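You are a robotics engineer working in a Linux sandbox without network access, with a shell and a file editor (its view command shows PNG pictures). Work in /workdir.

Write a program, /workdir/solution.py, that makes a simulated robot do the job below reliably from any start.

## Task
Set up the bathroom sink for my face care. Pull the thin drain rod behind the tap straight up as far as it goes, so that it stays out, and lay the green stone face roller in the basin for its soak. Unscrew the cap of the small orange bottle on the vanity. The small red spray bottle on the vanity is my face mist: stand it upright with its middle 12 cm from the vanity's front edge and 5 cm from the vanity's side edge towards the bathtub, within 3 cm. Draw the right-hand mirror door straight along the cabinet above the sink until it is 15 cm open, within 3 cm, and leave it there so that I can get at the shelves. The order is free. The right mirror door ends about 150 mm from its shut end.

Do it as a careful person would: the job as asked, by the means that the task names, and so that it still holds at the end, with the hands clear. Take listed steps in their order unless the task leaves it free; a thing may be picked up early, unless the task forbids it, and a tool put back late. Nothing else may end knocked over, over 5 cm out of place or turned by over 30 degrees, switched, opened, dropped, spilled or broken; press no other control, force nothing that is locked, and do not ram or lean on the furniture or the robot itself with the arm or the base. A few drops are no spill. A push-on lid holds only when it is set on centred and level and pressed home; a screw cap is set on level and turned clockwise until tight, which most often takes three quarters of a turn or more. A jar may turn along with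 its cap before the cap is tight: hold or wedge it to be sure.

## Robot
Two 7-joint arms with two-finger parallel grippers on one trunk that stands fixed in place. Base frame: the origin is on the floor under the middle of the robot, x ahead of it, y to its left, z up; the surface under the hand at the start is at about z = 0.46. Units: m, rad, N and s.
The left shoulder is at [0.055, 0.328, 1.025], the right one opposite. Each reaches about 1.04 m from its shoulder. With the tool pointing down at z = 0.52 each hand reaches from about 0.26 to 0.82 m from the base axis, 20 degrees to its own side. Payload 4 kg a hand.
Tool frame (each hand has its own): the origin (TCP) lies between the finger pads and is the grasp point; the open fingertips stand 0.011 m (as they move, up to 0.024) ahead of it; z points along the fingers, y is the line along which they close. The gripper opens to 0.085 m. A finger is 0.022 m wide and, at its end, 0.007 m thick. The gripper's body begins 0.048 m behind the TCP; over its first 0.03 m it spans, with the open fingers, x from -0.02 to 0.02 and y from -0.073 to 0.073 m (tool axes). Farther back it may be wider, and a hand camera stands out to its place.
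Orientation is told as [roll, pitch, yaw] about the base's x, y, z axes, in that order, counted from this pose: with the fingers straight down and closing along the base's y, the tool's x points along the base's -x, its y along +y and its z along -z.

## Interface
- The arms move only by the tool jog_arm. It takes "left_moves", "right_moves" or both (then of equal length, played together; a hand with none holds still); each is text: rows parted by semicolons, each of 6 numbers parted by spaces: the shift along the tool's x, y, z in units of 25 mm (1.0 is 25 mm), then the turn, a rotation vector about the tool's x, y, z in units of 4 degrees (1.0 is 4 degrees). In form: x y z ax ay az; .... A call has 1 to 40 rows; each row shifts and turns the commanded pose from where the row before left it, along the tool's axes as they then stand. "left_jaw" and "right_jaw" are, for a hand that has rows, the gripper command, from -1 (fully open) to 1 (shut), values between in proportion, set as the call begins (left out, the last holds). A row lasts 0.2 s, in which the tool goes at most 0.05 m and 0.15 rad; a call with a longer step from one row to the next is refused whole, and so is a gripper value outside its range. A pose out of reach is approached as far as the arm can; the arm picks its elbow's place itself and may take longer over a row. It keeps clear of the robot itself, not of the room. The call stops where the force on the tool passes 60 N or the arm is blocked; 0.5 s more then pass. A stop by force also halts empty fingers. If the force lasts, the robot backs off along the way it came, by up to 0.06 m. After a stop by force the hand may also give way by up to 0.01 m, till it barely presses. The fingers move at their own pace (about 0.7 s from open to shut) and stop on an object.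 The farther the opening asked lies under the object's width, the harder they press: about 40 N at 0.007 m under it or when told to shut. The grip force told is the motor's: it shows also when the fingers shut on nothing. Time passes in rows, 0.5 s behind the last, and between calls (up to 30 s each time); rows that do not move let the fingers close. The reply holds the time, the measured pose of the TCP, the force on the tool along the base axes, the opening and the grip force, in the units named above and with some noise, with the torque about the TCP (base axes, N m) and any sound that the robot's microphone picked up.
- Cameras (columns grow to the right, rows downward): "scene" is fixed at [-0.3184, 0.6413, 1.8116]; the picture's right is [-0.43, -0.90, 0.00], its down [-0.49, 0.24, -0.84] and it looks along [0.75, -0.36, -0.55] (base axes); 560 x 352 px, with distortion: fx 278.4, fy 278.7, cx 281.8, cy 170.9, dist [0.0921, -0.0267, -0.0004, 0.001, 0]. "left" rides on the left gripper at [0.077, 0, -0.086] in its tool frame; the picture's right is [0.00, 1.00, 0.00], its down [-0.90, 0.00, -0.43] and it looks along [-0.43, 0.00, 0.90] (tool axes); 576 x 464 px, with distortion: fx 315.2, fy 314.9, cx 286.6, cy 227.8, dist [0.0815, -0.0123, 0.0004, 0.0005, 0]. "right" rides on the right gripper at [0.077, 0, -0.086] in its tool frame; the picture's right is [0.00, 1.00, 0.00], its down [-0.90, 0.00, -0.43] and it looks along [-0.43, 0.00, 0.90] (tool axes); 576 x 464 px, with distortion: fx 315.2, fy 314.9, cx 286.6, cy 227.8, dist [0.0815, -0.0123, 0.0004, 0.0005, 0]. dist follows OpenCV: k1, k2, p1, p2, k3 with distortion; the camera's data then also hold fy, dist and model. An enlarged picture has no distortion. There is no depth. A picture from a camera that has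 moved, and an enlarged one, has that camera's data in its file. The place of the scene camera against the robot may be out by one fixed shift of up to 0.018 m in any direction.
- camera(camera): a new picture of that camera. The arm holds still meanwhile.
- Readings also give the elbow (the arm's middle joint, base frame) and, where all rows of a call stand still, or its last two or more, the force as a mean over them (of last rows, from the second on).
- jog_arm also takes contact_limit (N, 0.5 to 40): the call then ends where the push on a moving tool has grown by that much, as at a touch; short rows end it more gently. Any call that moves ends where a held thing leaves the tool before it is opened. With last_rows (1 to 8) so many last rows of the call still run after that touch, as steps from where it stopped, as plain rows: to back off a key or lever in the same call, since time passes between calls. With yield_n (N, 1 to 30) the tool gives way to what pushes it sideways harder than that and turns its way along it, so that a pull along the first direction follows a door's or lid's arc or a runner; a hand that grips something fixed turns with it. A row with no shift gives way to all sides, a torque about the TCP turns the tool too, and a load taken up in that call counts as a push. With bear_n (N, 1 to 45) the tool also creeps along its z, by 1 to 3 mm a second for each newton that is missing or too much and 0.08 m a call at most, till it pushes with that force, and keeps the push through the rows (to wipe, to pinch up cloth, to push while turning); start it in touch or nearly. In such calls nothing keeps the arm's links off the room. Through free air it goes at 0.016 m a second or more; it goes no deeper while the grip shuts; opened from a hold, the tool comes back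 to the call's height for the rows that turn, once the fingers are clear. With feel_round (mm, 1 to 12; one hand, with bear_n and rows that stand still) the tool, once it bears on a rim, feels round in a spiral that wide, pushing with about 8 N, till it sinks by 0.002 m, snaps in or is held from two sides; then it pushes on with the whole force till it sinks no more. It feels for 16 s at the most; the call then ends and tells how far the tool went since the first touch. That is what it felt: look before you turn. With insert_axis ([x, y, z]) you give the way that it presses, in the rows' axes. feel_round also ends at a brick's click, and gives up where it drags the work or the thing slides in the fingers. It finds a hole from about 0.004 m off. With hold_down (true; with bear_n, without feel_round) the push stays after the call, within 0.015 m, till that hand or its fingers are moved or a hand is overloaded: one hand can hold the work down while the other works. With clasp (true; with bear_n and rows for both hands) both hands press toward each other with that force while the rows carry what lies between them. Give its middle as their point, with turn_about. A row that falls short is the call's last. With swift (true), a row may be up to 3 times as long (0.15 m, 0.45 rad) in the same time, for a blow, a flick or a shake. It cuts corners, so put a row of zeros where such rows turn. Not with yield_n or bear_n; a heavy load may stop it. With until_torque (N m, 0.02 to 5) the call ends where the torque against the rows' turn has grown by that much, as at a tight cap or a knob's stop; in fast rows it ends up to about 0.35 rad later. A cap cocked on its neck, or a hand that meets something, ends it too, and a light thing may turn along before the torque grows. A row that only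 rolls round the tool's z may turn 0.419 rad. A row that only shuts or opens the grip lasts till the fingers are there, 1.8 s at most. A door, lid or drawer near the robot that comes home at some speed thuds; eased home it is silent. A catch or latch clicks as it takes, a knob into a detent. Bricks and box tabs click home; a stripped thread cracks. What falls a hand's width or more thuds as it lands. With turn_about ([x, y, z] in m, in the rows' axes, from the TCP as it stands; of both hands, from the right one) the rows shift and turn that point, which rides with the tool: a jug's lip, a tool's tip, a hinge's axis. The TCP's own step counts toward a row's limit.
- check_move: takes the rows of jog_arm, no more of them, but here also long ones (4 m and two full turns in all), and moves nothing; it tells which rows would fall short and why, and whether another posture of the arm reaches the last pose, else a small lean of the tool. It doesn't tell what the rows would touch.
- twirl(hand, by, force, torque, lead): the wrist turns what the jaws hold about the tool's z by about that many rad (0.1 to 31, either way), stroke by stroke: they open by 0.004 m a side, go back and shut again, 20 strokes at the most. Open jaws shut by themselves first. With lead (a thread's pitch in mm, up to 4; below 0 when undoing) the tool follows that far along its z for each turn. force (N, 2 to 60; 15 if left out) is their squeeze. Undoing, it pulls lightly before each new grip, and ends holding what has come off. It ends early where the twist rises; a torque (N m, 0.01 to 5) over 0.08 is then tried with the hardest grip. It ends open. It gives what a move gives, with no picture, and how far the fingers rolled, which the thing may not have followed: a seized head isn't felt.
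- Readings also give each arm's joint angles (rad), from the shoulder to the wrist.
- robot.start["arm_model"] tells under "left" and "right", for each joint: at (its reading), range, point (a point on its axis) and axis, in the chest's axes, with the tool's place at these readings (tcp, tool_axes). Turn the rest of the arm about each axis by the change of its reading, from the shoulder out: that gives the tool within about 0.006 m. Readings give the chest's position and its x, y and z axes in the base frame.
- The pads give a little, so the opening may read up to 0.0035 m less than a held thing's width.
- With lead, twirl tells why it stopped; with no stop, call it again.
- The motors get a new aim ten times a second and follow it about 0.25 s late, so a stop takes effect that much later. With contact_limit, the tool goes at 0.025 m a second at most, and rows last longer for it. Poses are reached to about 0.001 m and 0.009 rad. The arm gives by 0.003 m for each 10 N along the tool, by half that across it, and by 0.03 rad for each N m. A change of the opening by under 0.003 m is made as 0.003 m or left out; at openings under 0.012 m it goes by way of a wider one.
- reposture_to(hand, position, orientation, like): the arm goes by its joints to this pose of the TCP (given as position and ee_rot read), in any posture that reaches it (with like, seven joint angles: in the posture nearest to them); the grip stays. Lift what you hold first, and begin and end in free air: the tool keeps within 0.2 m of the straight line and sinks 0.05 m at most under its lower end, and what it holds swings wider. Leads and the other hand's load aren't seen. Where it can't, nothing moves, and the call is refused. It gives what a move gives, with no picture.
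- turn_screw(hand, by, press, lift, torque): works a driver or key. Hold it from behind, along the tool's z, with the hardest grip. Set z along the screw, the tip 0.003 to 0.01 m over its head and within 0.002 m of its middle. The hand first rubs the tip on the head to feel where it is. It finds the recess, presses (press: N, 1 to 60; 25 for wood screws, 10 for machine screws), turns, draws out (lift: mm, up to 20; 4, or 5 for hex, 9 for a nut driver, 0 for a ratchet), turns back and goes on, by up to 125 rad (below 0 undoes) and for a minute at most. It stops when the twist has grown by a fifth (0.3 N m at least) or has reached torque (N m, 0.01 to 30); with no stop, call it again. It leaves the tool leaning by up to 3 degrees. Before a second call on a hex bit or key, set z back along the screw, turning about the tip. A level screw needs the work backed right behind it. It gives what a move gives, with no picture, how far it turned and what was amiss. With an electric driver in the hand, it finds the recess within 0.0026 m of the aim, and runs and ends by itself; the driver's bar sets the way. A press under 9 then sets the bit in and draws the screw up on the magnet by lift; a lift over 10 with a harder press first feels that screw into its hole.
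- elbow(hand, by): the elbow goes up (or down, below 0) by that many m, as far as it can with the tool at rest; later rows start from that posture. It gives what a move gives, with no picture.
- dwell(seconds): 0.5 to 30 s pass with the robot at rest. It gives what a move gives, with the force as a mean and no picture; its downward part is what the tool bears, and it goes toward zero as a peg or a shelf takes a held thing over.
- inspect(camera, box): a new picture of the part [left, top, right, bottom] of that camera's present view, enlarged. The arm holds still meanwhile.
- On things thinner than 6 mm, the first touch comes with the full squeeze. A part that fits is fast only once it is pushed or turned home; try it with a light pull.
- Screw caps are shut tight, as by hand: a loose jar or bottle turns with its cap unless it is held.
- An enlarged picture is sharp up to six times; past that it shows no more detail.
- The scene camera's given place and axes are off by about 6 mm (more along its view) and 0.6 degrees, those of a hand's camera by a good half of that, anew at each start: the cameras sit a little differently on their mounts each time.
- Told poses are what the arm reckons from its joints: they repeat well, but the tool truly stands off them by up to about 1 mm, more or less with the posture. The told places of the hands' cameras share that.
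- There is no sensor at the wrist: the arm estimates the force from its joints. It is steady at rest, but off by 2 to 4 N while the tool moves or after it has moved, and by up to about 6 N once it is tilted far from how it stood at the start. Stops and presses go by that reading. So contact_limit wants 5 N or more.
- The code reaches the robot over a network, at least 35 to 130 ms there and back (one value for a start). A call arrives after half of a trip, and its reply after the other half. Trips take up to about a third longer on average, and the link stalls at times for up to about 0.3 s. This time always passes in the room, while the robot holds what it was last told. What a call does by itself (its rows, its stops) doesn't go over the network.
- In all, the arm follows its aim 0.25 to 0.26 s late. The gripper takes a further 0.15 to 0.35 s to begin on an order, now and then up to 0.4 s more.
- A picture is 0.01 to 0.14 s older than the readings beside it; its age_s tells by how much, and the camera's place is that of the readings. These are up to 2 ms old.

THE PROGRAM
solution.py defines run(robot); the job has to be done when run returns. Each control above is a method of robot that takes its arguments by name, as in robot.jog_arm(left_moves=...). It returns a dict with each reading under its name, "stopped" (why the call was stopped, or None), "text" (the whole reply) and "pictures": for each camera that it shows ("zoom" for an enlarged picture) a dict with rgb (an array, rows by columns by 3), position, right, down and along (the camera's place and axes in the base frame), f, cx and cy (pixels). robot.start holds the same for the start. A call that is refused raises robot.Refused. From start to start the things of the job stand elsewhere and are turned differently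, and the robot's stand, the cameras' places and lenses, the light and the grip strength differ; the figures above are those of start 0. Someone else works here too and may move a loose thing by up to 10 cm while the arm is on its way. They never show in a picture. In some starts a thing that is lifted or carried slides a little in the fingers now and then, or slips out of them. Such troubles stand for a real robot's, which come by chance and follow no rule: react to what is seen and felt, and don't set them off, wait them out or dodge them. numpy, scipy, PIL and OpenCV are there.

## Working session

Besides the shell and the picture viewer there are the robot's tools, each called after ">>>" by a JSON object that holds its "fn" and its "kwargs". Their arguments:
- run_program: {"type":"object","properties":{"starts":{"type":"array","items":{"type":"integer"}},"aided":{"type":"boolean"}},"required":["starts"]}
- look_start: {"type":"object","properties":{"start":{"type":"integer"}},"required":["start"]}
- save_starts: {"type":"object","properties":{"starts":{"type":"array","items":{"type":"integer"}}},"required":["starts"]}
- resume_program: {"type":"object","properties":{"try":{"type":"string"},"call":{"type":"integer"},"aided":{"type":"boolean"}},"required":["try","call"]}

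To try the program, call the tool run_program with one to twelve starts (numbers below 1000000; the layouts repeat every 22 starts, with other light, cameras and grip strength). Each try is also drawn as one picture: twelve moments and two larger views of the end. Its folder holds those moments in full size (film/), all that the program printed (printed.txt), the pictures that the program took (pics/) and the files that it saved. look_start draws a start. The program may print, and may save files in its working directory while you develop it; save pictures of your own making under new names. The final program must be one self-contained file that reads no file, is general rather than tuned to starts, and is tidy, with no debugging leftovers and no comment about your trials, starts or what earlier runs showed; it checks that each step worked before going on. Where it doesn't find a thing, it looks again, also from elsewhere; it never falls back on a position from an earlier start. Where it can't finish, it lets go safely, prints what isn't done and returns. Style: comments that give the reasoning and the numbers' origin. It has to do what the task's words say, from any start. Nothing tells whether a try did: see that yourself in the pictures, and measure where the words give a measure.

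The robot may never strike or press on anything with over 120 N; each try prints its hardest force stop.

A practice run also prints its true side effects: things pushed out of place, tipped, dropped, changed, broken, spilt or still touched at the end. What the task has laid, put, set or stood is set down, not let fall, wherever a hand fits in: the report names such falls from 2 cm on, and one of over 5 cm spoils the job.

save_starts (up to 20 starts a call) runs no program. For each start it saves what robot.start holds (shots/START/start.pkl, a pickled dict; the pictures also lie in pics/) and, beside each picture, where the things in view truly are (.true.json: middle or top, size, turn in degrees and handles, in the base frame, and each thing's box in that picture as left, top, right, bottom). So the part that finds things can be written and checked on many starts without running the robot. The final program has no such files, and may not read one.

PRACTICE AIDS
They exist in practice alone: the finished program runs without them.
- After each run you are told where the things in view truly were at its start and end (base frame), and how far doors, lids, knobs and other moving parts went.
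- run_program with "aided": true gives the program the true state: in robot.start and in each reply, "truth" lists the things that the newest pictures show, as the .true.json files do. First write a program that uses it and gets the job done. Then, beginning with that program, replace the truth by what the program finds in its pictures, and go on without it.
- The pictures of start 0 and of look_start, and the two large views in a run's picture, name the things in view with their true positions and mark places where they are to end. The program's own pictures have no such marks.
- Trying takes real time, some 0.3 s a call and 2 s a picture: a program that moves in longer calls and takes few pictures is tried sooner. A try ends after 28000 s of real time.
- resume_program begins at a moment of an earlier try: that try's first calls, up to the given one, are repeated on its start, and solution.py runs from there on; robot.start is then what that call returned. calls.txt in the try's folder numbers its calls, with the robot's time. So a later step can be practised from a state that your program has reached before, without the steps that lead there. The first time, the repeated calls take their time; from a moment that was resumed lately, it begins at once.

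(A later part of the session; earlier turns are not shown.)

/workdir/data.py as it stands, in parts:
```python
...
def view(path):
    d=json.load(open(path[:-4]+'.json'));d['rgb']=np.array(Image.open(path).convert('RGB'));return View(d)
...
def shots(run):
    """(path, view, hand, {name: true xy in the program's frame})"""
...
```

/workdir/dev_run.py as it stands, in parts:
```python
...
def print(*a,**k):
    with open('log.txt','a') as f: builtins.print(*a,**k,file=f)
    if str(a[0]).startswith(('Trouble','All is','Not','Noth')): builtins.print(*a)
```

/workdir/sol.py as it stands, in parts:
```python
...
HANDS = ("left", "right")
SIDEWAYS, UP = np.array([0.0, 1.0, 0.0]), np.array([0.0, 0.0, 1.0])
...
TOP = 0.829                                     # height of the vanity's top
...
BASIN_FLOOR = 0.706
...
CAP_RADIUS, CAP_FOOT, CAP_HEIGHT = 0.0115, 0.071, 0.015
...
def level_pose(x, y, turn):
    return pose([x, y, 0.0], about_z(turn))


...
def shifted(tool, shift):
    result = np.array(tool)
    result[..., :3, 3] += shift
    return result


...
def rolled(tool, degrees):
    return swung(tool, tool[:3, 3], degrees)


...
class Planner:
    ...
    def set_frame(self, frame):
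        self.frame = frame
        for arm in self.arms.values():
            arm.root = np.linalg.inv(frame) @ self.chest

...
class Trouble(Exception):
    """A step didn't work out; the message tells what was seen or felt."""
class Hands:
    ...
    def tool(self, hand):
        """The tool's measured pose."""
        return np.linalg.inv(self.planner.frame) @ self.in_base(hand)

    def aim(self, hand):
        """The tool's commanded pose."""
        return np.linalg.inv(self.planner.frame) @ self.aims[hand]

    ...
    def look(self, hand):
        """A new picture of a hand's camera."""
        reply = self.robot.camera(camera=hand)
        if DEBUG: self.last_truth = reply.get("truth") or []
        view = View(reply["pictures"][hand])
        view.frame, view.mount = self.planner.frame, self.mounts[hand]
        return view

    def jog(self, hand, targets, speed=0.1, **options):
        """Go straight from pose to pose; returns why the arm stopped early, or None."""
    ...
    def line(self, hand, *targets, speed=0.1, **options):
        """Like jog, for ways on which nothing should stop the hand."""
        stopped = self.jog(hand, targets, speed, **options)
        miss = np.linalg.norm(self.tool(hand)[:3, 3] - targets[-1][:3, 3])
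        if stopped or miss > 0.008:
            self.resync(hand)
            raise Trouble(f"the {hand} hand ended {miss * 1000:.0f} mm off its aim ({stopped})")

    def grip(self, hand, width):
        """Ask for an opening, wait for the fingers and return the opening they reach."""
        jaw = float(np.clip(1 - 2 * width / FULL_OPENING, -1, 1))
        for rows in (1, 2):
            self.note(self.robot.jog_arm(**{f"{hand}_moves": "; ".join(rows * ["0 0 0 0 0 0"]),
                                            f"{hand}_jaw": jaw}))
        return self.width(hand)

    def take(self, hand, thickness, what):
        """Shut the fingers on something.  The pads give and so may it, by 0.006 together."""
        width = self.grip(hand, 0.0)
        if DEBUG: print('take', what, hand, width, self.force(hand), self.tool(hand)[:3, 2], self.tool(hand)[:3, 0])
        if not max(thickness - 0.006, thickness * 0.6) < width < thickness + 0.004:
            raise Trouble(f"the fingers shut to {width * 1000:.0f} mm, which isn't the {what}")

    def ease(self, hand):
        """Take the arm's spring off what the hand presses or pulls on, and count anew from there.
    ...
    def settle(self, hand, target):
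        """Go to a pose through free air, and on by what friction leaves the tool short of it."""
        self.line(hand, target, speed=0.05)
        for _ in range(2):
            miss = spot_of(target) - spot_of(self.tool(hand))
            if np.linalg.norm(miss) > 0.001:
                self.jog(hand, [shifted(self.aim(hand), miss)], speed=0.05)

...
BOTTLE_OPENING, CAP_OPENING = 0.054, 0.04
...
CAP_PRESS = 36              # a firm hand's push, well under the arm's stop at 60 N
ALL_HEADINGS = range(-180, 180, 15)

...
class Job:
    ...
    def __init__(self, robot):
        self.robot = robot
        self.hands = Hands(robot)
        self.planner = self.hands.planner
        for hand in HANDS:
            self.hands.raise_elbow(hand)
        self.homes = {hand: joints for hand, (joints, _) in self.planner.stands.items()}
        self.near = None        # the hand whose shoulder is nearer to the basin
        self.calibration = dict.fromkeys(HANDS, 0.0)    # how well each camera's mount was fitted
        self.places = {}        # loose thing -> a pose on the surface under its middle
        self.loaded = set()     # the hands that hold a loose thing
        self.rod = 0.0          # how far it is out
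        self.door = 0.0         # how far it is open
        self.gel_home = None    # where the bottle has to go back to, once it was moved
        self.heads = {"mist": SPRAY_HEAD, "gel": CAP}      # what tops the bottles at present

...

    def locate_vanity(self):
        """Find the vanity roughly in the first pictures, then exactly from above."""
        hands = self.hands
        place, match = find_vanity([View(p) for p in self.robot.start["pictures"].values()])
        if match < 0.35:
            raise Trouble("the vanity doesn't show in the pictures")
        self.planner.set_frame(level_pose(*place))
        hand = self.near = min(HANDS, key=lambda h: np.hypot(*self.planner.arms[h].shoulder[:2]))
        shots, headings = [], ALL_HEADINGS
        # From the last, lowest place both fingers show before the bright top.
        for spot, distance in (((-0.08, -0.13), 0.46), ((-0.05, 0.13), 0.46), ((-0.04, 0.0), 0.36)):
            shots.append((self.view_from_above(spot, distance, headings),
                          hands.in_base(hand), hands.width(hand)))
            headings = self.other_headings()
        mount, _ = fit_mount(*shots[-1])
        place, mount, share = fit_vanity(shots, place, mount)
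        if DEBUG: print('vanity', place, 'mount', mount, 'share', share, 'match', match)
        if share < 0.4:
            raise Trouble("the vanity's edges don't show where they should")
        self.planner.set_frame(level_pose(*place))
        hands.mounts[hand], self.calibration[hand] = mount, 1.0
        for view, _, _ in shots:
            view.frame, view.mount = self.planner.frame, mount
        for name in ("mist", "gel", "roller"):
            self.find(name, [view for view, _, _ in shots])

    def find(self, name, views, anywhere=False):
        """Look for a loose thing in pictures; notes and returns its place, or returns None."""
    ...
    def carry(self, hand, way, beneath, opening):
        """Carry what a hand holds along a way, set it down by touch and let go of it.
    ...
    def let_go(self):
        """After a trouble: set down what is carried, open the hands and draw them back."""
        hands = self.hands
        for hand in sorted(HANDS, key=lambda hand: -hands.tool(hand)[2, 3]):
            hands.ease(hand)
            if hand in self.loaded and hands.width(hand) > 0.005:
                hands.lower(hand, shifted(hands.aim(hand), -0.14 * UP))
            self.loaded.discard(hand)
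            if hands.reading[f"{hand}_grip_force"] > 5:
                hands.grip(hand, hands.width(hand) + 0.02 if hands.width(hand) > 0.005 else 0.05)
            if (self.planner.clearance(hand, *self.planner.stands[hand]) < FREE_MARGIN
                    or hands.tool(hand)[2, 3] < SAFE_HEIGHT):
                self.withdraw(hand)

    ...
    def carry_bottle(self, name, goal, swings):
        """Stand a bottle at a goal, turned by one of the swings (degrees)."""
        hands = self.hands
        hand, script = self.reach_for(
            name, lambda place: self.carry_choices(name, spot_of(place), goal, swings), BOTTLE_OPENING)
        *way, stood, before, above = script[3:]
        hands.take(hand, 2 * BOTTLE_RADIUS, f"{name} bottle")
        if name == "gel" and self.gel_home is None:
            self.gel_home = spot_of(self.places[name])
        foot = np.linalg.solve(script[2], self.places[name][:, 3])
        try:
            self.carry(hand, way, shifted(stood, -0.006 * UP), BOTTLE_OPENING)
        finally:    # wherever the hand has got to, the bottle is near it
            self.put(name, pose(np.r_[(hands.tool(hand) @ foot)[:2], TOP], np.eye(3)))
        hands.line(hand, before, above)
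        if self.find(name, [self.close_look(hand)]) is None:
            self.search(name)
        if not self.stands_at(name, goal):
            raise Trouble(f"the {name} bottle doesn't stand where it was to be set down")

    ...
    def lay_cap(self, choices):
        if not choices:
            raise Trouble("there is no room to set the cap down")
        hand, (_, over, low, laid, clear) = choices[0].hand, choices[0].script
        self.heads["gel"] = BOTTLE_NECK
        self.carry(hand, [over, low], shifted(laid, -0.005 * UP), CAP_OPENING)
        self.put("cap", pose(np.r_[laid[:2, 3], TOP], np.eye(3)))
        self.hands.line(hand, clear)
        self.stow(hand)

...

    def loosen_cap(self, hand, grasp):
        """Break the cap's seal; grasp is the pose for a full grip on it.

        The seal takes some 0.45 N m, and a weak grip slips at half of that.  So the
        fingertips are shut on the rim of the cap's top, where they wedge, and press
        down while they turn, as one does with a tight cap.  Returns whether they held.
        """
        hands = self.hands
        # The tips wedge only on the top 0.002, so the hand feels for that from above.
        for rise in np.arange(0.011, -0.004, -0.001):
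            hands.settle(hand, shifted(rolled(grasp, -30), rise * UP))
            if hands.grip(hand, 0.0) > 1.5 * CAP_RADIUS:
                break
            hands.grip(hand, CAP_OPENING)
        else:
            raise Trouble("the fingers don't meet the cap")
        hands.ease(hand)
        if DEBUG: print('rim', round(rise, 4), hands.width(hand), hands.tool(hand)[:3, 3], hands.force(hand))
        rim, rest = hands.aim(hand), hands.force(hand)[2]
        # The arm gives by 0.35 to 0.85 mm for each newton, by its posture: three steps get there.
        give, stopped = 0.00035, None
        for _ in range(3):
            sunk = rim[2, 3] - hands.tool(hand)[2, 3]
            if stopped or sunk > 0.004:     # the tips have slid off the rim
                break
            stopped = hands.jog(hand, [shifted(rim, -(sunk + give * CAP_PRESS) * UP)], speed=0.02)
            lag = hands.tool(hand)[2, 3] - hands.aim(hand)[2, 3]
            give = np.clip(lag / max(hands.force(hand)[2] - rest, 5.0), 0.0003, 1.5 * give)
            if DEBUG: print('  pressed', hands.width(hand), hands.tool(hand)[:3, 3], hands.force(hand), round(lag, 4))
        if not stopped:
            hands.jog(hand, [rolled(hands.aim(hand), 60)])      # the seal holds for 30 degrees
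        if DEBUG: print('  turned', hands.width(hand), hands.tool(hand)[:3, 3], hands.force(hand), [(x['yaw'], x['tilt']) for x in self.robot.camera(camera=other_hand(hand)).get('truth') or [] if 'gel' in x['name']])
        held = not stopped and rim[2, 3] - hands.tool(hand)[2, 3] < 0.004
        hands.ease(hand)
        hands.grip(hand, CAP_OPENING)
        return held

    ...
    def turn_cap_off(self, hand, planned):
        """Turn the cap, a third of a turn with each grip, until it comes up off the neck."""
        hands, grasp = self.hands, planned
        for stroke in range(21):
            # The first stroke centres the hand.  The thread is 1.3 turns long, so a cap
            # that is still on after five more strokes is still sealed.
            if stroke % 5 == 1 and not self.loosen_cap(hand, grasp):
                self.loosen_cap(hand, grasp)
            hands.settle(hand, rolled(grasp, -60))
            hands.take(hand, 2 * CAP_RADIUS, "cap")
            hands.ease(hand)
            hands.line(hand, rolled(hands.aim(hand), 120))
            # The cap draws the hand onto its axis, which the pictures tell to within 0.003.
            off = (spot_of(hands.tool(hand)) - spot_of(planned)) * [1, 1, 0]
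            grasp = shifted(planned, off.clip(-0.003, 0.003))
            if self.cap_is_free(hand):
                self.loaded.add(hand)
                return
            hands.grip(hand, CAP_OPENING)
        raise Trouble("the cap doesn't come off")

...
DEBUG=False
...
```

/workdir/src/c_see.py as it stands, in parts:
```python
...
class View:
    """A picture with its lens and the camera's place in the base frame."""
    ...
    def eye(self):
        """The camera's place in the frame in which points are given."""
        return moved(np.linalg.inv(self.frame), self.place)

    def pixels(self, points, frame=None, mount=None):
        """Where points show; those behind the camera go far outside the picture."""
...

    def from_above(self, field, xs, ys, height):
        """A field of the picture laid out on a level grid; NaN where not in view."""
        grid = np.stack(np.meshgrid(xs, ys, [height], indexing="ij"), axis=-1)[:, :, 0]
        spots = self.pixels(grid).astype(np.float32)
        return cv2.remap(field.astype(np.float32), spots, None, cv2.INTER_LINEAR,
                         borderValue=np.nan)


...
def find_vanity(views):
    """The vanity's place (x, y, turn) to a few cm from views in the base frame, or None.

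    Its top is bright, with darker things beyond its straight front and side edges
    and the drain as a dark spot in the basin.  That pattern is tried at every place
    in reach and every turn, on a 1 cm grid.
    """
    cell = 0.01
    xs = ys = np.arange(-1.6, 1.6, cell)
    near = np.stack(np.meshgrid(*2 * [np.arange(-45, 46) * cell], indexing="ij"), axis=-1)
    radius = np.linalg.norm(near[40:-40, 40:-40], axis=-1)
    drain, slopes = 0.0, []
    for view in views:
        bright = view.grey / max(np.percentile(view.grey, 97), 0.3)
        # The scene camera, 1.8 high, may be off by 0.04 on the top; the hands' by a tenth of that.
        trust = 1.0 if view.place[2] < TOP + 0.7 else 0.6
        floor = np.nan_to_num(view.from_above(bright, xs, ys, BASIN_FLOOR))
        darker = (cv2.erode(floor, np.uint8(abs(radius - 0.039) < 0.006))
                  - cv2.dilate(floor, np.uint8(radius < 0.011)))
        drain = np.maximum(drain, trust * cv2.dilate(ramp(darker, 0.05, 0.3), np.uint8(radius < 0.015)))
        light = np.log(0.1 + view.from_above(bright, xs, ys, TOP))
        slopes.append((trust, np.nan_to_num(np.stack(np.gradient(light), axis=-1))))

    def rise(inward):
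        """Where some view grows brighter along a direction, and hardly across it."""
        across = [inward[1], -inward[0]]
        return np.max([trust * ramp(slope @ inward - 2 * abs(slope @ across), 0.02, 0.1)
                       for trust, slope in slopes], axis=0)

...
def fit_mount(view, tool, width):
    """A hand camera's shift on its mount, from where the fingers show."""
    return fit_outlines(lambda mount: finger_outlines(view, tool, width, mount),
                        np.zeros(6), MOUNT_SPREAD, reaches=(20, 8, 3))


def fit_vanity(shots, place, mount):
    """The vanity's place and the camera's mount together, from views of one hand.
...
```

```bash
cd /workdir && cat t_sim.py sim2.sh; head -c 1500 v/bg.txt
```

```text
"""kinematic dry run of the whole job: python t_sim.py [-m seed] layouts..."""
from sol import *
import sol,truth,sys,time,traceback
np.set_printoptions(precision=3,suppress=True,linewidth=200)
class R:
    class Refused(Exception): pass
    def twirl(s,**k): return dict(s.H.reading,stopped=None,text='fingers rolled')
class H(Hands):
    def __init__(s,robot):
        super().__init__(robot);s.reading=dict(s.reading);robot.H=s;s.held={};s.worst=1;s.n=0
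    def set(s,hand,q):
        T=s.planner.frame@s.planner.arms[hand].forward(q)[0][0]
        s.reading[f'{hand}_joint angles']=q;s.reading[f'{hand}_position']=T[:3,3]
        s.reading[f'{hand}_ee_rot']=Rotation.from_matrix(T[:3,:3]@ZERO_TURN).as_euler('xyz');s.note(s.reading)
        if hand in s.held:
            n,rel=s.held[hand];s.world[n]=s.tool(hand)@rel
    def jog(s,hand,targets,speed=0.1,**o):
        arm=s.planner.arms[hand];q=s.planner.stands[hand][0][None];last=s.aim(hand)
        for t in targets:
            for b in straight_way(last,t,0.01,0.1):
                q,ok=arm.follow(q,b[None],3);last=b
                if arm.joint_room(q)[0]<0 or not ok[0]: s.set(hand,q[0]);s.resync(hand);return 'limit'
        s.set(hand,q[0]);s.aims[hand]=s.planner.frame@last
    def lower(s,hand,t):
        a=s.aim(hand);s.jog(hand,[shifted(t,min(0.005,a[2,3]-t[2,3])*UP)]);return True
    def grip(s,hand,w):
        if w==0: w=0.022
        else:
            if hand in s.held:
                n,_=s.held.pop(hand);p=s.world[n];s.world[n]=pose(np.r_[p[:2,3],TOP],np.eye(3) if n!='roller' else p[:3,:3])
        s.reading[f'{hand}_grip_width']=w;s.note(s.reading);return w
    def take(s,hand,th,what):
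        s.reading[f'{hand}_grip_width']=th;s.note(s.reading);n=what.split()[0]
        if n in s.world: s.held[hand]=(n,np.linalg.inv(s.tool(hand))@s.world[n])
        s.log.append(f'{n}:{hand[0]}{heading_of(s.tool(hand)[:3,2]):.0f}/{np.degrees(np.arcsin(-s.tool(hand)[2,2].clip(-1,1))):.0f}')
    def reposture(s,hand,goal):
        s.n+=np.abs(goal-s.planner.stands[hand][0]).max();s.set(hand,goal);s.resync(hand);return True
    def raise_elbow(s,hand):
        arm=s.planner.arms[hand];q=s.planner.stands[hand][0][None];T=arm.forward(q)[0]
        if arm.elbow_lean(q)<=0.6: return
        for _ in range(60):
            t,p,a=arm.forward(q);Jm=np.concatenate([np.cross(a,t[:,None,:3,3]-p),a],2)[0].T;n=np.linalg.svd(Jm)[2][-1]
            c=[arm.follow(q+k*0.08*n,T,3)[0] for k in (-1,0,1)];q=min(c,key=arm.elbow_lean)
            if arm.elbow_lean(q)<0.15: break
        s.set(hand,q[0]);s.resync(hand)
    def look(s,hand): return None
class J(Job):
    def locate_vanity(s):
        s.planner.set_frame(s.F);s.near=min(HANDS,key=lambda h:np.hypot(*s.planner.arms[h].shoulder[:2]))
        for h in HANDS: s.hands.set(h,s.planner.stands[h][0]);s.hands.resync(h)
        headings=ALL_HEADINGS
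        for spot,d in (((-0.08,-0.13),0.46),((-0.05,0.13),0.46),((-0.04,0.0),0.36)):
            s.view_from_above(spot,d,headings);headings=s.other_headings()
        for n in list(s.hands.world): s.find(n,None)
    def find(s,name,views,anywhere=False):
        s.put(name,s.hands.world[name]);return s.places[name]
    def close_look(s,hand): return None
    def loosen_cap(s,hand,grasp): pass
    def find_bar(s,hand,near,*a): return near[1]
    def roller_in_basin(s):
        s.stow(other_hand(s.near));s.view_from_above(ROLLER_BED,0.3);return basin_radius(s.hands.world['roller'][:3,3])<.5
    def pull_to_end(s,hand,grasp):
        s.hands.line(hand,grasp)
        s.hands.take(hand,.011,'knob');r=ROD_TRAVEL-s.rod;s.hands.line(hand,shifted(s.hands.aim(hand),r*UP));s.rod+=r;s.hands.grip(hand,KNOB_OPENING);return r
sol.Hands=H
def make(i,seed=None):
    t,s=truth.load(i);o,Rm,a=truth.frame(t);F=pose(o,Rm);r=R();r.start=s;s['stopped']=None
    j=J(r);j.F=F;Fi=np.linalg.inv(F);W=j.hands.world={};j.hands.log=[]
    for n,k in[('mist','face mist bottle'),('gel','travel shower gel'),('roller','jade face roller')]:
        W[n]=pose(np.r_[moved(Fi,t[k]['centre'])[:2],TOP],about_z(np.radians(t[k]['yaw'])-a) if n=='roller' else np.eye(3))
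    if seed is not None:
        g=np.random.default_rng([i,seed]);j.planner.rng=g
        for n in W: j.put(n,W[n])
        for n in W:
            for _ in range(200):
                p=shifted(W[n],g.uniform(.03,.1)*aimed(g.uniform(0,360),0)[:,2]);pts=moved(p,[[x,0,0.01] for x in ((-.06,-.03,0,.03,.06) if n=='roller' else (0,))])
                if j.planner.room_distance(pts,('vanity',n)).min()>.03 and edge_room(p[:3,3])>.015 and basin_radius(p[:3,3])>1.1: W[n]=p;j.put(n,p);j.hands.log.append(f'{n}@{p[0,3]:.2f},{p[1,3]:.2f}');break
        j.places.clear();j.planner.things.clear()
    return j
if __name__=='__main__':
    args=sys.argv[1:];seed=None
    if args[0]=='-m': seed=int(args[1]);args=args[2:]
    for i in map(int,args):
        j=make(i,seed);t0=time.time();bad=0
        for step in (j.locate_vanity,j.pull_rod,j.open_door,j.lay_roller,j.place_mist,j.open_gel):
            t1=time.time()
            for k in range(2):
                try: step();break
                except Trouble as e:
                    j.hands.log.append(f'!!{step.__name__}:{e}@'+'>'.join(f.name for f in traceback.extract_tb(e.__traceback__)[1:]));j.let_go()
            j.hands.log.append(f'({time.time()-t1:.0f}s)')
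        print(i,' '.join(j.hands.log),'travel %.0f'%j.hands.n,flush=True)
#!/bin/sh
# sh sim2.sh "args1" "args2": two dry runs side by side
export OMP_NUM_THREADS=1 OPENBLAS_NUM_THREADS=1
timeout 560 python t_sim.py $1 > v/a.txt 2>&1 &
timeout 560 python t_sim.py $2 > v/b.txt 2>&1
wait; cat v/a.txt v/b.txt | sed 's/knob:[^ ]* knob/knob/'
0 mist@0.02,0.30 gel@-0.00,-0.22 roller@-0.19,-0.14 (1s) knob:l-0/62 knob:l0/62 (2s) door's:l-0/4 (1s) roller:l-102/90 (3s) mist:l30/65 (2s) gel:r0/14 cap:l12/90 (9s) travel 23
1 mist@0.01,0.28 gel@-0.02,-0.29 roller@-0.17,-0.12 (0s) knob:l-0/55 knob:l-0/55 (0s) door's:l-0/4 (1s) roller:l-62/90 (1s) mist:l60/35 (3s) gel:l-75/50 gel:r-45/14 cap:l115/90 gel:l-45/50 (10s) travel 22
2 mist@0.01,0.24 gel@-0.13,-0.28 roller@-0.21,-0.12 (1s) knob:l0/62 knob:l-0/62 (1s) door's:l0/-4 (1s) roller:l100/60 (4s) mist:l-0/50 (3s) gel:r0/14 cap:l-51/90 (15s) travel 23
3 mist@0.01,0.26 gel@-0.01,-0.27 roller@-0.19,-0.24 (1s) knob:l-0/62 knob:l0/62 (2s) door's:l-0/4 (1s) roller:l-107/90 (4s) mist:l15/50 (2s) gel:r-15/14 cap:l7/90 (6s) travel 22
4 mist@0.01,0.27 gel@-0.03,-0.23 roller@-0.17,-0.26 (1s) knob:r0/62 knob:r0/62 (1s) door's:r0/4 (1s) roller:r107/90 (2s) mist:r15/35 (2s) gel:l-30/14 cap:r-11/90 (7s) travel 25
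5 mist@0.01,0.30 gel@-0.07,-0.29 roller@-0.15,-0.17 (2s) knob:l-0/62 knob:l-0/62 (1s) door's:l-0/4 (1s) roller:l-59/90 (2s) mist:l60/50 (2s) gel:l-60/50 gel:r30/14 cap:l-52/90 gel:l-0/50 (10s) travel 21
6 mist@0.08,0.31 gel@-0.11,-0.20 roller@-0.17,-0.22 (1s) knob:l-0/62 knob:l-0/62 (1s) door's:l0/4 (1s) roller:l90/75 (1s) !!place_mist:no clear posture reaches it@place_mist>carry_bottle>reach_for>travel !!place_mist:no clear posture reaches it@place_mist>carry_bottle>reach_for>travel (4s) gel:r-30/14 cap:l-48/90 (8s) travel 19
7 mist@0.00,0.30 gel@-0.05,-0.25 roller@-0.21,-0.15 
```

```bash
cd /workdir && python3 - <<'E'
s=open('src/f_job.py').read()
a=s.index('    def locate_vanity(self):');b=s.index('        hand = self.near = min(')
s=s[:a]+'''    def sight_vanity(self):
        """The vanity's rough place.  If it doesn't show, the hands roll on the spot and look again."""
        hands = self.hands
        for roll in (0, 60, -120, 60):
            for hand in HANDS if roll else ():
                hands.jog(hand, [rolled(hands.aim(hand), roll)], contact_limit=10)
                self.first_views.append(hands.look(hand))
            place = find_vanity(self.first_views)
            if place is not None:
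                return place
        raise Trouble("the vanity doesn't show in the pictures")

    def locate_vanity(self):
        """Find the vanity roughly from where the hands are, then exactly from above."""
        hands = self.hands
        self.planner.set_frame(level_pose(*self.sight_vanity()))
'''+s[b:]
s=s.replace('''        mount, _ = fit_mount(*shots[-1])
        place, mount, share = fit_vanity(shots, place, mount)
        if DEBUG: print('vanity', place, 'mount', mount, 'share', share, 'match', match)
''','''        views = [view for view, _, _ in shots]
        self.first_views += views       # for the next try, should this one fail
        place = find_vanity(views)
        if place is None:
            raise Trouble("the vanity doesn't show from above")
        place, mount, share = fit_vanity(shots, place, fit_mount(*shots[-1])[0])
        if DEBUG: print('vanity', place, 'mount', mount, 'share', share, 'match', find_vanity.match)
''')
s=s.replace('''        for view, _, _ in shots:
            view.frame, view.mount = self.planner.frame, mount
        for name in ("mist", "gel", "roller"):
            self.find(name, [view for view, _, _ in shots])
''','''        for view in views:
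            view.frame, view.mount = self.planner.frame, mount
        for name in ("mist", "gel", "roller"):
            self.find(name, views)
''')
s=s.replace('''        self.near = None        # the hand''','''        self.first_views = [View(picture) for picture in robot.start["pictures"].values()]
        self.near = None        # the hand''')
s=s.replace('''        hands = self.hands
        for hand in sorted(HANDS, key=lambda hand: -hands.tool(hand)[2, 3]):
''','''        hands = self.hands
        if self.near is None:       # the room isn't known yet, and nothing has been touched
            return
        for hand in sorted(HANDS, key=lambda hand: -hands.tool(hand)[2, 3]):
''')
# rim search
a=s.index('    def loosen_cap(self');b=s.index('        hands.ease(hand)\n        if DEBUG: print(\'rim\'')
s=s[:a]+'''    def take_rim(self, hand, grasp, full):
        """Shut the fingertips on the bevel round the cap's top, which is under 0.001 high.

        Too high they shut on nothing and too low they read the full width, so the hand
        steps to and fro till they stop in between.  Failing that, the highest grip must do.
        """
        hands, step = self.hands, -0.002
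        hands.settle(hand, shifted(grasp, 0.01 * UP))
        for count in range(30):
            width = hands.grip(hand, 0.0)
            if DEBUG: print('   feel', round(hands.tool(hand)[2, 3], 4), round(hands.aim(hand)[2, 3], 4), width, full)
            met = width > 1.5 * CAP_RADIUS
            if met and (width < full - 0.0006 or count > 12):
                return
            hands.grip(hand, CAP_OPENING)
            if met != (step > 0):
                step = -np.sign(step) * max(abs(step) / 2, 0.0004)
            if abs(hands.aim(hand)[2, 3] + step - grasp[2, 3] - 0.007) > 0.01:
                break
            hands.line(hand, shifted(hands.aim(hand), step * UP))
        raise Trouble("the fingers don't meet the cap's rim")

    def loosen_cap(self, hand, grasp, full):
        """Break the cap's seal; grasp is the pose for a full grip on it, full the opening there.

        The seal takes some 0.45 N m, and a weak grip slips at half of that.  So the
        fingertips are shut on the rim of the cap's top, where they wedge, and press
        down while they turn, as one does with a tight cap.  Returns whether they held.
        """
        hands = self.hands
        self.take_rim(hand, rolled(grasp, -30), full)
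'''+s[b:]
s=s.replace("print('rim', round(rise, 4),","print('rim', round(hands.aim(hand)[2, 3] - grasp[2, 3], 4),")
s=s.replace('''            if stopped or sunk > 0.004:     # the tips have slid off the rim
''','''            if stopped or sunk > RIM_SLIDE:
''').replace('hands.tool(hand)[2, 3] < 0.004\n','hands.tool(hand)[2, 3] < RIM_SLIDE\n')
s=s.replace('''ALL_HEADINGS = range''','''RIM_SLIDE = 0.007           # tips that sink by half the cap's height have slid off its rim
ALL_HEADINGS = range''',1)
s=s.replace('''        hands, grasp = self.hands, planned
''','''        hands, grasp, widths = self.hands, planned, []
''').replace('''            if stroke % 5 == 1 and not self.loosen_cap(hand, grasp):
                self.loosen_cap(hand, grasp)
''','''            if stroke % 5 == 1 and not self.loosen_cap(hand, grasp, np.median(widths)):
                self.loosen_cap(hand, grasp, np.median(widths))
''').replace('''            hands.take(hand, 2 * CAP_RADIUS, "cap")
            hands.ease(hand)
            hands.line(hand, rolled(hands.aim(hand), 120))
''','''            hands.take(hand, 2 * CAP_RADIUS, "cap")
            widths.append(hands.width(hand))
            hands.ease(hand)
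            hands.line(hand, rolled(hands.aim(hand), 120))
''')
s=s.replace('self.carry(hand, way, shifted(stood, -0.006 * UP), BOTTLE_OPENING)','self.carry(hand, way, shifted(stood, -0.012 * UP), BOTTLE_OPENING)')
s=s.replace('self.carry(hand, [over, low], shifted(laid, -0.005 * UP), CAP_OPENING)','self.carry(hand, [over, low], shifted(laid, -0.01 * UP), CAP_OPENING)')
open('src/f_job.py','w').write(s)
c=open('src/c_see.py').read()
c=c.replace('''    def from_above(self, field, xs, ys, height):''','''    def from_above(self, field, xs, ys, height, frame=None):''').replace('spots = self.pixels(grid).astype(np.float32)','spots = self.pixels(grid, frame).astype(np.float32)')
c=c.replace('view.from_above(bright, xs, ys, BASIN_FLOOR)','view.from_above(bright, xs, ys, BASIN_FLOOR, np.eye(4))').replace('view.from_above(bright, xs, ys, TOP)','view.from_above(bright, xs, ys, TOP, np.eye(4))')
c=c.replace('''The vanity's place (x, y, turn) to a few cm from views in the base frame, or None.''','''The vanity's place in the base frame (x, y, turn) to a few cm, or None.''')
open('src/c_see.py','w').write(c)
E
sh build.sh; cat sol.py dev_run.py > solution.py; python3 -c "import solution"; sed -n '/def take_rim/,/def cap_is_free/p' src/f_job.py
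```

```text
    def take_rim(self, hand, grasp, full):
        """Shut the fingertips on the bevel round the cap's top, which is under 0.001 high.

        Too high they shut on nothing and too low they read the full width, so the hand
        steps to and fro till they stop in between.  Failing that, the highest grip must do.
        """
        hands, step = self.hands, -0.002
        hands.settle(hand, shifted(grasp, 0.01 * UP))
        for count in range(30):
            width = hands.grip(hand, 0.0)
            if DEBUG: print('   feel', round(hands.tool(hand)[2, 3], 4), round(hands.aim(hand)[2, 3], 4), width, full)
            met = width > 1.5 * CAP_RADIUS
            if met and (width < full - 0.0006 or count > 12):
                return
            hands.grip(hand, CAP_OPENING)
            if met != (step > 0):
                step = -np.sign(step) * max(abs(step) / 2, 0.0004)
            if abs(hands.aim(hand)[2, 3] + step - grasp[2, 3] - 0.007) > 0.01:
                break
            hands.line(hand, shifted(hands.aim(hand), step * UP))
        raise Trouble("the fingers don't meet the cap's rim")

    def loosen_cap(self, hand, grasp, full):
        """Break the cap's seal; grasp is the pose for a full grip on it, full the opening there.

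        The seal takes some 0.45 N m, and a weak grip slips at half of that.  So the
        fingertips are shut on the rim of the cap's top, where they wedge, and press
        down while they turn, as one does with a tight cap.  Returns whether they held.
        """
        hands = self.hands
        self.take_rim(hand, rolled(grasp, -30), full)
        hands.ease(hand)
        if DEBUG: print('rim', round(hands.aim(hand)[2, 3] - grasp[2, 3], 4), hands.width(hand), hands.tool(hand)[:3, 3], hands.force(hand))
        rim, rest = hands.aim(hand), hands.force(hand)[2]
        # The arm gives by 0.35 to 0.85 mm for each newton, by its posture: three steps get there.
        give, stopped = 0.00035, None
        for _ in range(3):
            sunk = rim[2, 3] - hands.tool(hand)[2, 3]
            if stopped or sunk > RIM_SLIDE:
                break
            stopped = hands.jog(hand, [shifted(rim, -(sunk + give * CAP_PRESS) * UP)], speed=0.02)
            lag = hands.tool(hand)[2, 3] - hands.aim(hand)[2, 3]
            give = np.clip(lag / max(hands.force(hand)[2] - rest, 5.0), 0.0003, 1.5 * give)
            if DEBUG: print('  pressed', hands.width(hand), hands.tool(hand)[:3, 3], hands.force(hand), round(lag, 4))
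        if not stopped:
            hands.jog(hand, [rolled(hands.aim(hand), 60)])      # the seal holds for 30 degrees
        if DEBUG: print('  turned', hands.width(hand), hands.tool(hand)[:3, 3], hands.force(hand), [(x['yaw'], x['tilt']) for x in self.robot.camera(camera=other_hand(hand)).get('truth') or [] if 'gel' in x['name']])
        held = not stopped and rim[2, 3] - hands.tool(hand)[2, 3] < RIM_SLIDE
        hands.ease(hand)
        hands.grip(hand, CAP_OPENING)
        return held

    def cap_is_free(self, hand):
```

>>> {"fn": "run_program", "kwargs": {"starts": [89,102,108,21]}}

```text
start 89: the program ran to its end; ended at 509 s after 356 calls; force stops 0; side effects: none; picture: runs/045_start89/film.png
truly, at the start (base frame, m): pop-up drain rod middle [0.849, 0.489, 0.879], slid to -0.0 (shut 0.0, open 0.02); jade face roller middle [0.738, 0.083, 0.838], turned 135.0 degrees; bathroom sink top [0.716, 0.337, 0.706], turned 45.0 degrees; right mirror door middle [0.875, 0.407, 1.505], slid to 0.0 (shut 0.0, open 0.27); travel shower gel middle [0.866, 0.117, 0.869], turned 96.0 degrees; face mist bottle middle [0.552, 0.573, 0.87], turned -25.0 degrees; vanity far corner top [0.435, 0.442, 0.829], turned 45.0 degrees; hand soap pump middle [0.627, 0.561, 0.997], slid to -0.0 (shut 0.0, open 0.014); face mist spray button middle [0.552, 0.573, 0.919], slid to -0.0 (shut 0.0, open 0.005); body lotion pump middle [0.623, 0.646, 1.047], slid to -0.0 (shut 0.0, open 0.014); hand soap bottle middle [0.626, 0.57, 0.899], turned 5.0 degrees
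truly, at the end (base frame, m): pop-up drain rod middle [0.849, 0.489, 0.899], slid to 0.02 (shut 0.0, open 0.02); jade face roller middle [0.704, 0.326, 0.718], turned 135.0 degrees; bathroom sink top [0.716, 0.337, 0.706], turned 45.0 degrees; right mirror door middle [0.77, 0.512, 1.505], slid to 0.1485 (shut 0.0, open 0.27); travel shower gel middle [0.868, 0.115, 0.869], turned 98.0 degrees; face mist bottle middle [0.442, 0.447, 0.87], turned 4.0 degrees; vanity far corner top [0.435, 0.442, 0.829], turned 45.0 degrees; hand soap pump middle [0.627, 0.561, 0.997], slid to -0.0 (shut 0.0, open 0.014); travel hair mask middle [0.856, 0.499, 1.365], turned -34.0 degrees; travel sun lotion middle [0.894, 0.463, 1.365], turned -37.0 degrees; travel shampoo middle [0.926, 0.427, 1.365], turned -54.0 degrees; travel hair mask cap middle [0.856, 0.499, 1.403], turned -34.0 degrees; travel sun lotion cap middle [0.894, 0.463, 1.403], turned -37.0 degrees; travel shampoo cap middle [0.926, 0.427, 1.403], turned -54.0 degrees; beard wash pump middle [0.96, 0.36, 0.997], slid to -0.0 (shut 0.0, open 0.014); travel shower gel cap middle [0.629, 0.143, 0.837], turned 124.0 degrees
truly, parts that move: pop-up drain rod slides from 0 (shut) to 20 (open) mm: -0 at the start, -0 to 20 on the way, 20 at the end; right mirror door slides from 0 (shut) to 270 (open) mm: 0 at the start, 0 to 148.5 on the way, 148.5 at the end; hand soap pump slides from 0 (shut) to 14 (open) mm: -0 at the start, -0 to -0 on the way, -0 at the end; face mist spray button slides from 0 (shut) to 5 (open) mm: -0 at the start, -0 to -0 on the way, -0 at the end; body lotion pump slides from 0 (shut) to 14 (open) mm: -0 at the start, -0 to -0 on the way, -0 at the end; beard wash pump slides from 0 (shut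) to 14 (open) mm: -0 at the start, -0 to -0 on the way, -0 at the end; water spray trigger turns from 0 (shut) to 22 (open) degrees: -0 at the start, -0 to -0 on the way, -0 at the end; cold sink handle turns from 0 (shut) to 70 (open) degrees: 0 at the start, 0 to 0 on the way, 0 at the end
All is done.

start 102: the program ran to its end; ended at 506 s after 339 calls; force stops 0; side effects: none; picture: runs/045_start102/film.png
truly, at the start (base frame, m): jade face roller middle [0.145, -0.641, 0.838], turned 4.0 degrees; bathroom sink top [0.408, -0.646, 0.706], turned -45.0 degrees; right mirror door middle [0.478, -0.805, 1.505], slid to 0.0 (shut 0.0, open 0.27); travel shower gel middle [0.199, -0.796, 0.869], turned -31.0 degrees; face mist bottle middle [0.644, -0.482, 0.87], turned -115.0 degrees; vanity far corner top [0.513, -0.364, 0.829], turned -45.0 degrees; hand soap pump middle [0.631, -0.557, 0.997], slid to -0.0 (shut 0.0, open 0.014); face mist spray button middle [0.644, -0.482, 0.919], slid to -0.0 (shut 0.0, open 0.005); body lotion pump middle [0.717, -0.553, 1.047], slid to -0.0 (shut 0.0, open 0.014); hand soap bottle middle [0.641, -0.556, 0.899], turned -85.0 degrees
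truly, at the end (base frame, m): pop-up drain rod middle [0.559, -0.779, 0.899], slid to 0.02 (shut 0.0, open 0.02); jade face roller middle [0.397, -0.634, 0.718], turned 45.0 degrees; bathroom sink top [0.408, -0.646, 0.706], turned -45.0 degrees; right mirror door middle [0.583, -0.7, 1.505], slid to 0.1486 (shut 0.0, open 0.27); travel shower gel middle [0.196, -0.798, 0.869], turned -34.0 degrees; face mist bottle middle [0.515, -0.367, 0.87], turned -115.0 degrees; vanity far corner top [0.513, -0.364, 0.829], turned -45.0 degrees; hand soap pump middle [0.631, -0.557, 0.997], slid to -0.0 (shut 0.0, open 0.014); travel sun lotion middle [0.534, -0.823, 1.365], turned -127.0 degrees; travel shampoo middle [0.498, -0.855, 1.365], turned -144.0 degrees; travel sun lotion cap middle [0.534, -0.823, 1.403], turned -127.0 degrees; travel shampoo cap middle [0.498, -0.855, 1.403], turned -144.0 degrees; body lotion pump middle [0.717, -0.553, 1.047], slid to -0.0 (shut 0.0, open 0.014); face mist spray button middle [0.515, -0.367, 0.919], slid to -0.0 (shut 0.0, open 0.005); beard wash pump middle [0.43, -0.889, 0.997], slid to -0.0 (shut 0.0, open 0.014); hair dryer plug middle [0.452, -0.954, 1.156], turned -135.0 degrees
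truly, parts that move: right mirror door slides from 0 (shut) to 270 (open) mm: 0 at the start, 0 to 148.6 on the way, 148.6 at the end; hand soap pump slides from 0 (shut) to 14 (open) mm: -0 at the start, -0 to -0 on the way, -0 at the end; face mist spray button slides from 0 (shut) to 5 (open) mm: -0 at the start, -0 to -0 on the way, -0 at the end; body lotion pump slides from 0 (shut) to 14 (open) mm: -0 at the start, -0 to -0 on the way, -0 at the end; beard wash pump slides from 0 (shut) to 14 (open) mm: -0 at the start, -0 to -0 on the way, -0 at the end; cold sink handle turns from 0 (shut) to 70 (open) degrees: 0 at the start, 0 to 0 on the way, 0 at the end; hot sink handle turns from 0 (shut) to 70 (open) degrees: 0 at the start, 0 to 0 on the way, 0 at the end; pop-up drain rod slides from 0 (shut) to 20 (open) mm: -0 at the start, -0 to 20 on the way, 20 at the end
All is done.

start 108: the program ran to its end; ended at 347 s after 224 calls; force stops 0; side effects: none; picture: runs/045_start108/film.png
truly, at the start (base frame, m): pop-up drain rod middle [0.746, 0.495, 0.879], slid to -0.0 (shut 0.0, open 0.02); jade face roller middle [0.38, 0.326, 0.838], turned -93.0 degrees; bathroom sink top [0.545, 0.482, 0.706], turned 0.0 degrees; right mirror door middle [0.707, 0.419, 1.505], slid to 0.0 (shut 0.0, open 0.27); travel shower gel middle [0.467, 0.21, 0.869], turned -2.0 degrees; face mist bottle middle [0.596, 0.765, 0.87], turned -70.0 degrees; vanity far corner top [0.42, 0.755, 0.829], turned 0.0 degrees; travel shower gel cap middle [0.467, 0.21, 0.907], turned -2.0 degrees; hair dryer switch middle [0.627, -0.293, 1.021], slid to 0.0 (shut 0.0, open 0.018); hand sanitizer bottle middle [0.649, -0.302, 1.283], turned -80.0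 degrees; body lotion bottle middle [0.647, -0.391, 1.293], turned -80.0 degrees; hair dryer middle [0.638, -0.336, 1.005], turned -90.0 degrees; air freshener can middle [0.626, -0.218, 1.305], turned -89.0 degrees; mousse can middle [0.627, -0.151, 1.3], turned -101.0 degrees; water spray trigger middle [0.673, 0.235, 0.96], turned to -0.0 degrees (shut 0.0, open 22.0); hand sanitizer pump middle [0.642, -0.304, 1.378], slid to -0.0 (shut 0.0, open 0.014)
truly, at the end (base frame, m): pop-up drain rod middle [0.746, 0.495, 0.899], slid to 0.02 (shut 0.0, open 0.02); jade face roller middle [0.528, 0.481, 0.718], turned -90.0 degrees; bathroom sink top [0.545, 0.482, 0.706], turned 0.0 degrees; right mirror door middle [0.707, 0.569, 1.505], slid to 0.1503 (shut 0.0, open 0.27); travel shower gel middle [0.466, 0.209, 0.869], turned 7.0 degrees; face mist bottle middle [0.426, 0.757, 0.87], turned -70.0 degrees; vanity far corner top [0.42, 0.755, 0.829], turned 0.0 degrees; hair dryer switch middle [0.627, -0.293, 1.021], slid to 0.0 (shut 0.0, open 0.018); hand sanitizer bottle middle [0.649, -0.302, 1.283], turned -80.0 degrees; body lotion bottle middle [0.647, -0.391, 1.293], turned -80.0 degrees; hair dryer middle [0.638, -0.336, 1.005], turned -90.0 degrees; air freshener can middle [0.626, -0.218, 1.305], turned -89.0 degrees; mousse can middle [0.627, -0.151, 1.3], turned -101.0 degrees; hand soap pump middle [0.64, 0.703, 0.997], slid to -0.0 (shut 0.0, open 0.014); beard wash pump middle [0.733, 0.325, 0.997], slid to -0.0 (shut 0.0, open 0.014); hand sanitizer pump middle [0.642, -0.304, 1.378], slid to -0.0 (shut 0.0, open 0.014)
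truly, parts that move: pop-up drain rod slides from 0 (shut) to 20 (open) mm: -0 at the start, -0 to 20 on the way, 20 at the end; right mirror door slides from 0 (shut) to 270 (open) mm: 0 at the start, 0 to 150.3 on the way, 150.3 at the end; hair dryer switch slides from 0 (shut) to 18 (open) mm: 0 at the start, 0 to 0 on the way, 0 at the end; water spray trigger turns from 0 (shut) to 22 (open) degrees: -0 at the start, -0 to -0 on the way, -0 at the end; hand sanitizer pump slides from 0 (shut) to 14 (open) mm: -0 at the start, -0 to -0 on the way, -0 at the end; beard wash pump slides from 0 (shut) to 14 (open) mm: -0 at the start, -0 to -0 on the way, -0 at the end; hand soap pump slides from 0 (shut) to 14 (open) mm: -0 at the start, -0 to -0 on the way, -0 at the end; body lotion pump slides from 0 (shut) to 14 (open) mm: -0 at the start, -0 to -0 on the way, -0 at the end
All is done.

start 21: the program ran to its end; ended at 869 s after 614 calls; force stops 0; side effects: none; picture: runs/045_start21/film.png
truly, at the start (base frame, m): pop-up drain rod middle [0.746, 0.445, 0.879], slid to -0.0 (shut 0.0, open 0.02); jade face roller middle [0.384, 0.266, 0.838], turned 82.0 degrees; bathroom sink top [0.545, 0.432, 0.706], turned 0.0 degrees; right mirror door middle [0.707, 0.369, 1.505], slid to 0.0 (shut 0.0, open 0.27); travel shower gel middle [0.429, 0.129, 0.869], turned 10.0 degrees; face mist bottle middle [0.596, 0.715, 0.87], turned -70.0 degrees; vanity far corner top [0.42, 0.705, 0.829], turned 0.0 degrees; hair dryer switch middle [0.627, -0.343, 1.021], slid to 0.0 (shut 0.0, open 0.018); travel shower gel cap middle [0.429, 0.129, 0.907], turned 10.0 degrees; hand sanitizer bottle middle [0.649, -0.352, 1.283], turned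 -80.0 degrees; air freshener can middle [0.626, -0.268, 1.305], turned -89.0 degrees; hair dryer middle [0.638, -0.386, 1.005], turned -90.0 degrees; body lotion bottle middle [0.647, -0.441, 1.293], turned -80.0 degrees; mousse can middle [0.627, -0.201, 1.3], turned -101.0 degrees; foot balm tube middle [0.624, -0.539, 1.282], turned -77.0 degrees; hand sanitizer pump middle [0.642, -0.354, 1.378], slid to -0.0 (shut 0.0, open 0.014)
truly, at the end (base frame, m): pop-up drain rod middle [0.746, 0.445, 0.899], slid to 0.02 (shut 0.0, open 0.02); jade face roller middle [0.528, 0.429, 0.718], turned 90.0 degrees; bathroom sink top [0.545, 0.432, 0.706], turned 0.0 degrees; right mirror door middle [0.707, 0.519, 1.505], slid to 0.15 (shut 0.0, open 0.27); face mist bottle middle [0.428, 0.705, 0.87], turned -70.0 degrees; vanity far corner top [0.42, 0.705, 0.829], turned 0.0 degrees; hair dryer switch middle [0.627, -0.343, 1.021], slid to 0.0 (shut 0.0, open 0.018); hand sanitizer bottle middle [0.649, -0.352, 1.283], turned -80.0 degrees; air freshener can middle [0.626, -0.268, 1.305], turned -89.0 degrees; hair dryer middle [0.638, -0.386, 1.005], turned -90.0 degrees; body lotion bottle middle [0.647, -0.441, 1.293], turned -80.0 degrees; mousse can middle [0.627, -0.201, 1.3], turned -101.0 degrees; foot balm tube middle [0.624, -0.539, 1.282], turned -77.0 degrees; hand soap pump middle [0.64, 0.653, 0.997], slid to -0.0 (shut 0.0, open 0.014); hand sanitizer pump middle [0.642, -0.354, 1.378], slid to -0.0 (shut 0.0, open 0.014); beard wash pump middle [0.733, 0.275, 0.997], slid to -0.0 (shut 0.0, open 0.014)
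truly, parts that move: pop-up drain rod slides from 0 (shut) to 20 (open) mm: -0 at the start, -0 to 20 on the way, 20 at the end; right mirror door slides from 0 (shut) to 270 (open) mm: 0 at the start, 0 to 150 on the way, 150 at the end; hair dryer switch slides from 0 (shut) to 18 (open) mm: 0 at the start, 0 to 0 on the way, 0 at the end; hand sanitizer pump slides from 0 (shut) to 14 (open) mm: -0 at the start, -0 to -0 on the way, -0 at the end; water spray trigger turns from 0 (shut) to 22 (open) degrees: -0 at the start, -0 to -0 on the way, -0 at the end; beard wash pump slides from 0 (shut) to 14 (open) mm: -0 at the start, -0 to -0 on the way, -0 at the end; hand soap pump slides from 0 (shut) to 14 (open) mm: -0 at the start, -0 to -0 on the way, -0 at the end; body lotion pump slides from 0 (shut) to 14 (open) mm: -0 at the start, -0 to -0 on the way, -0 at the end
All is done.
```

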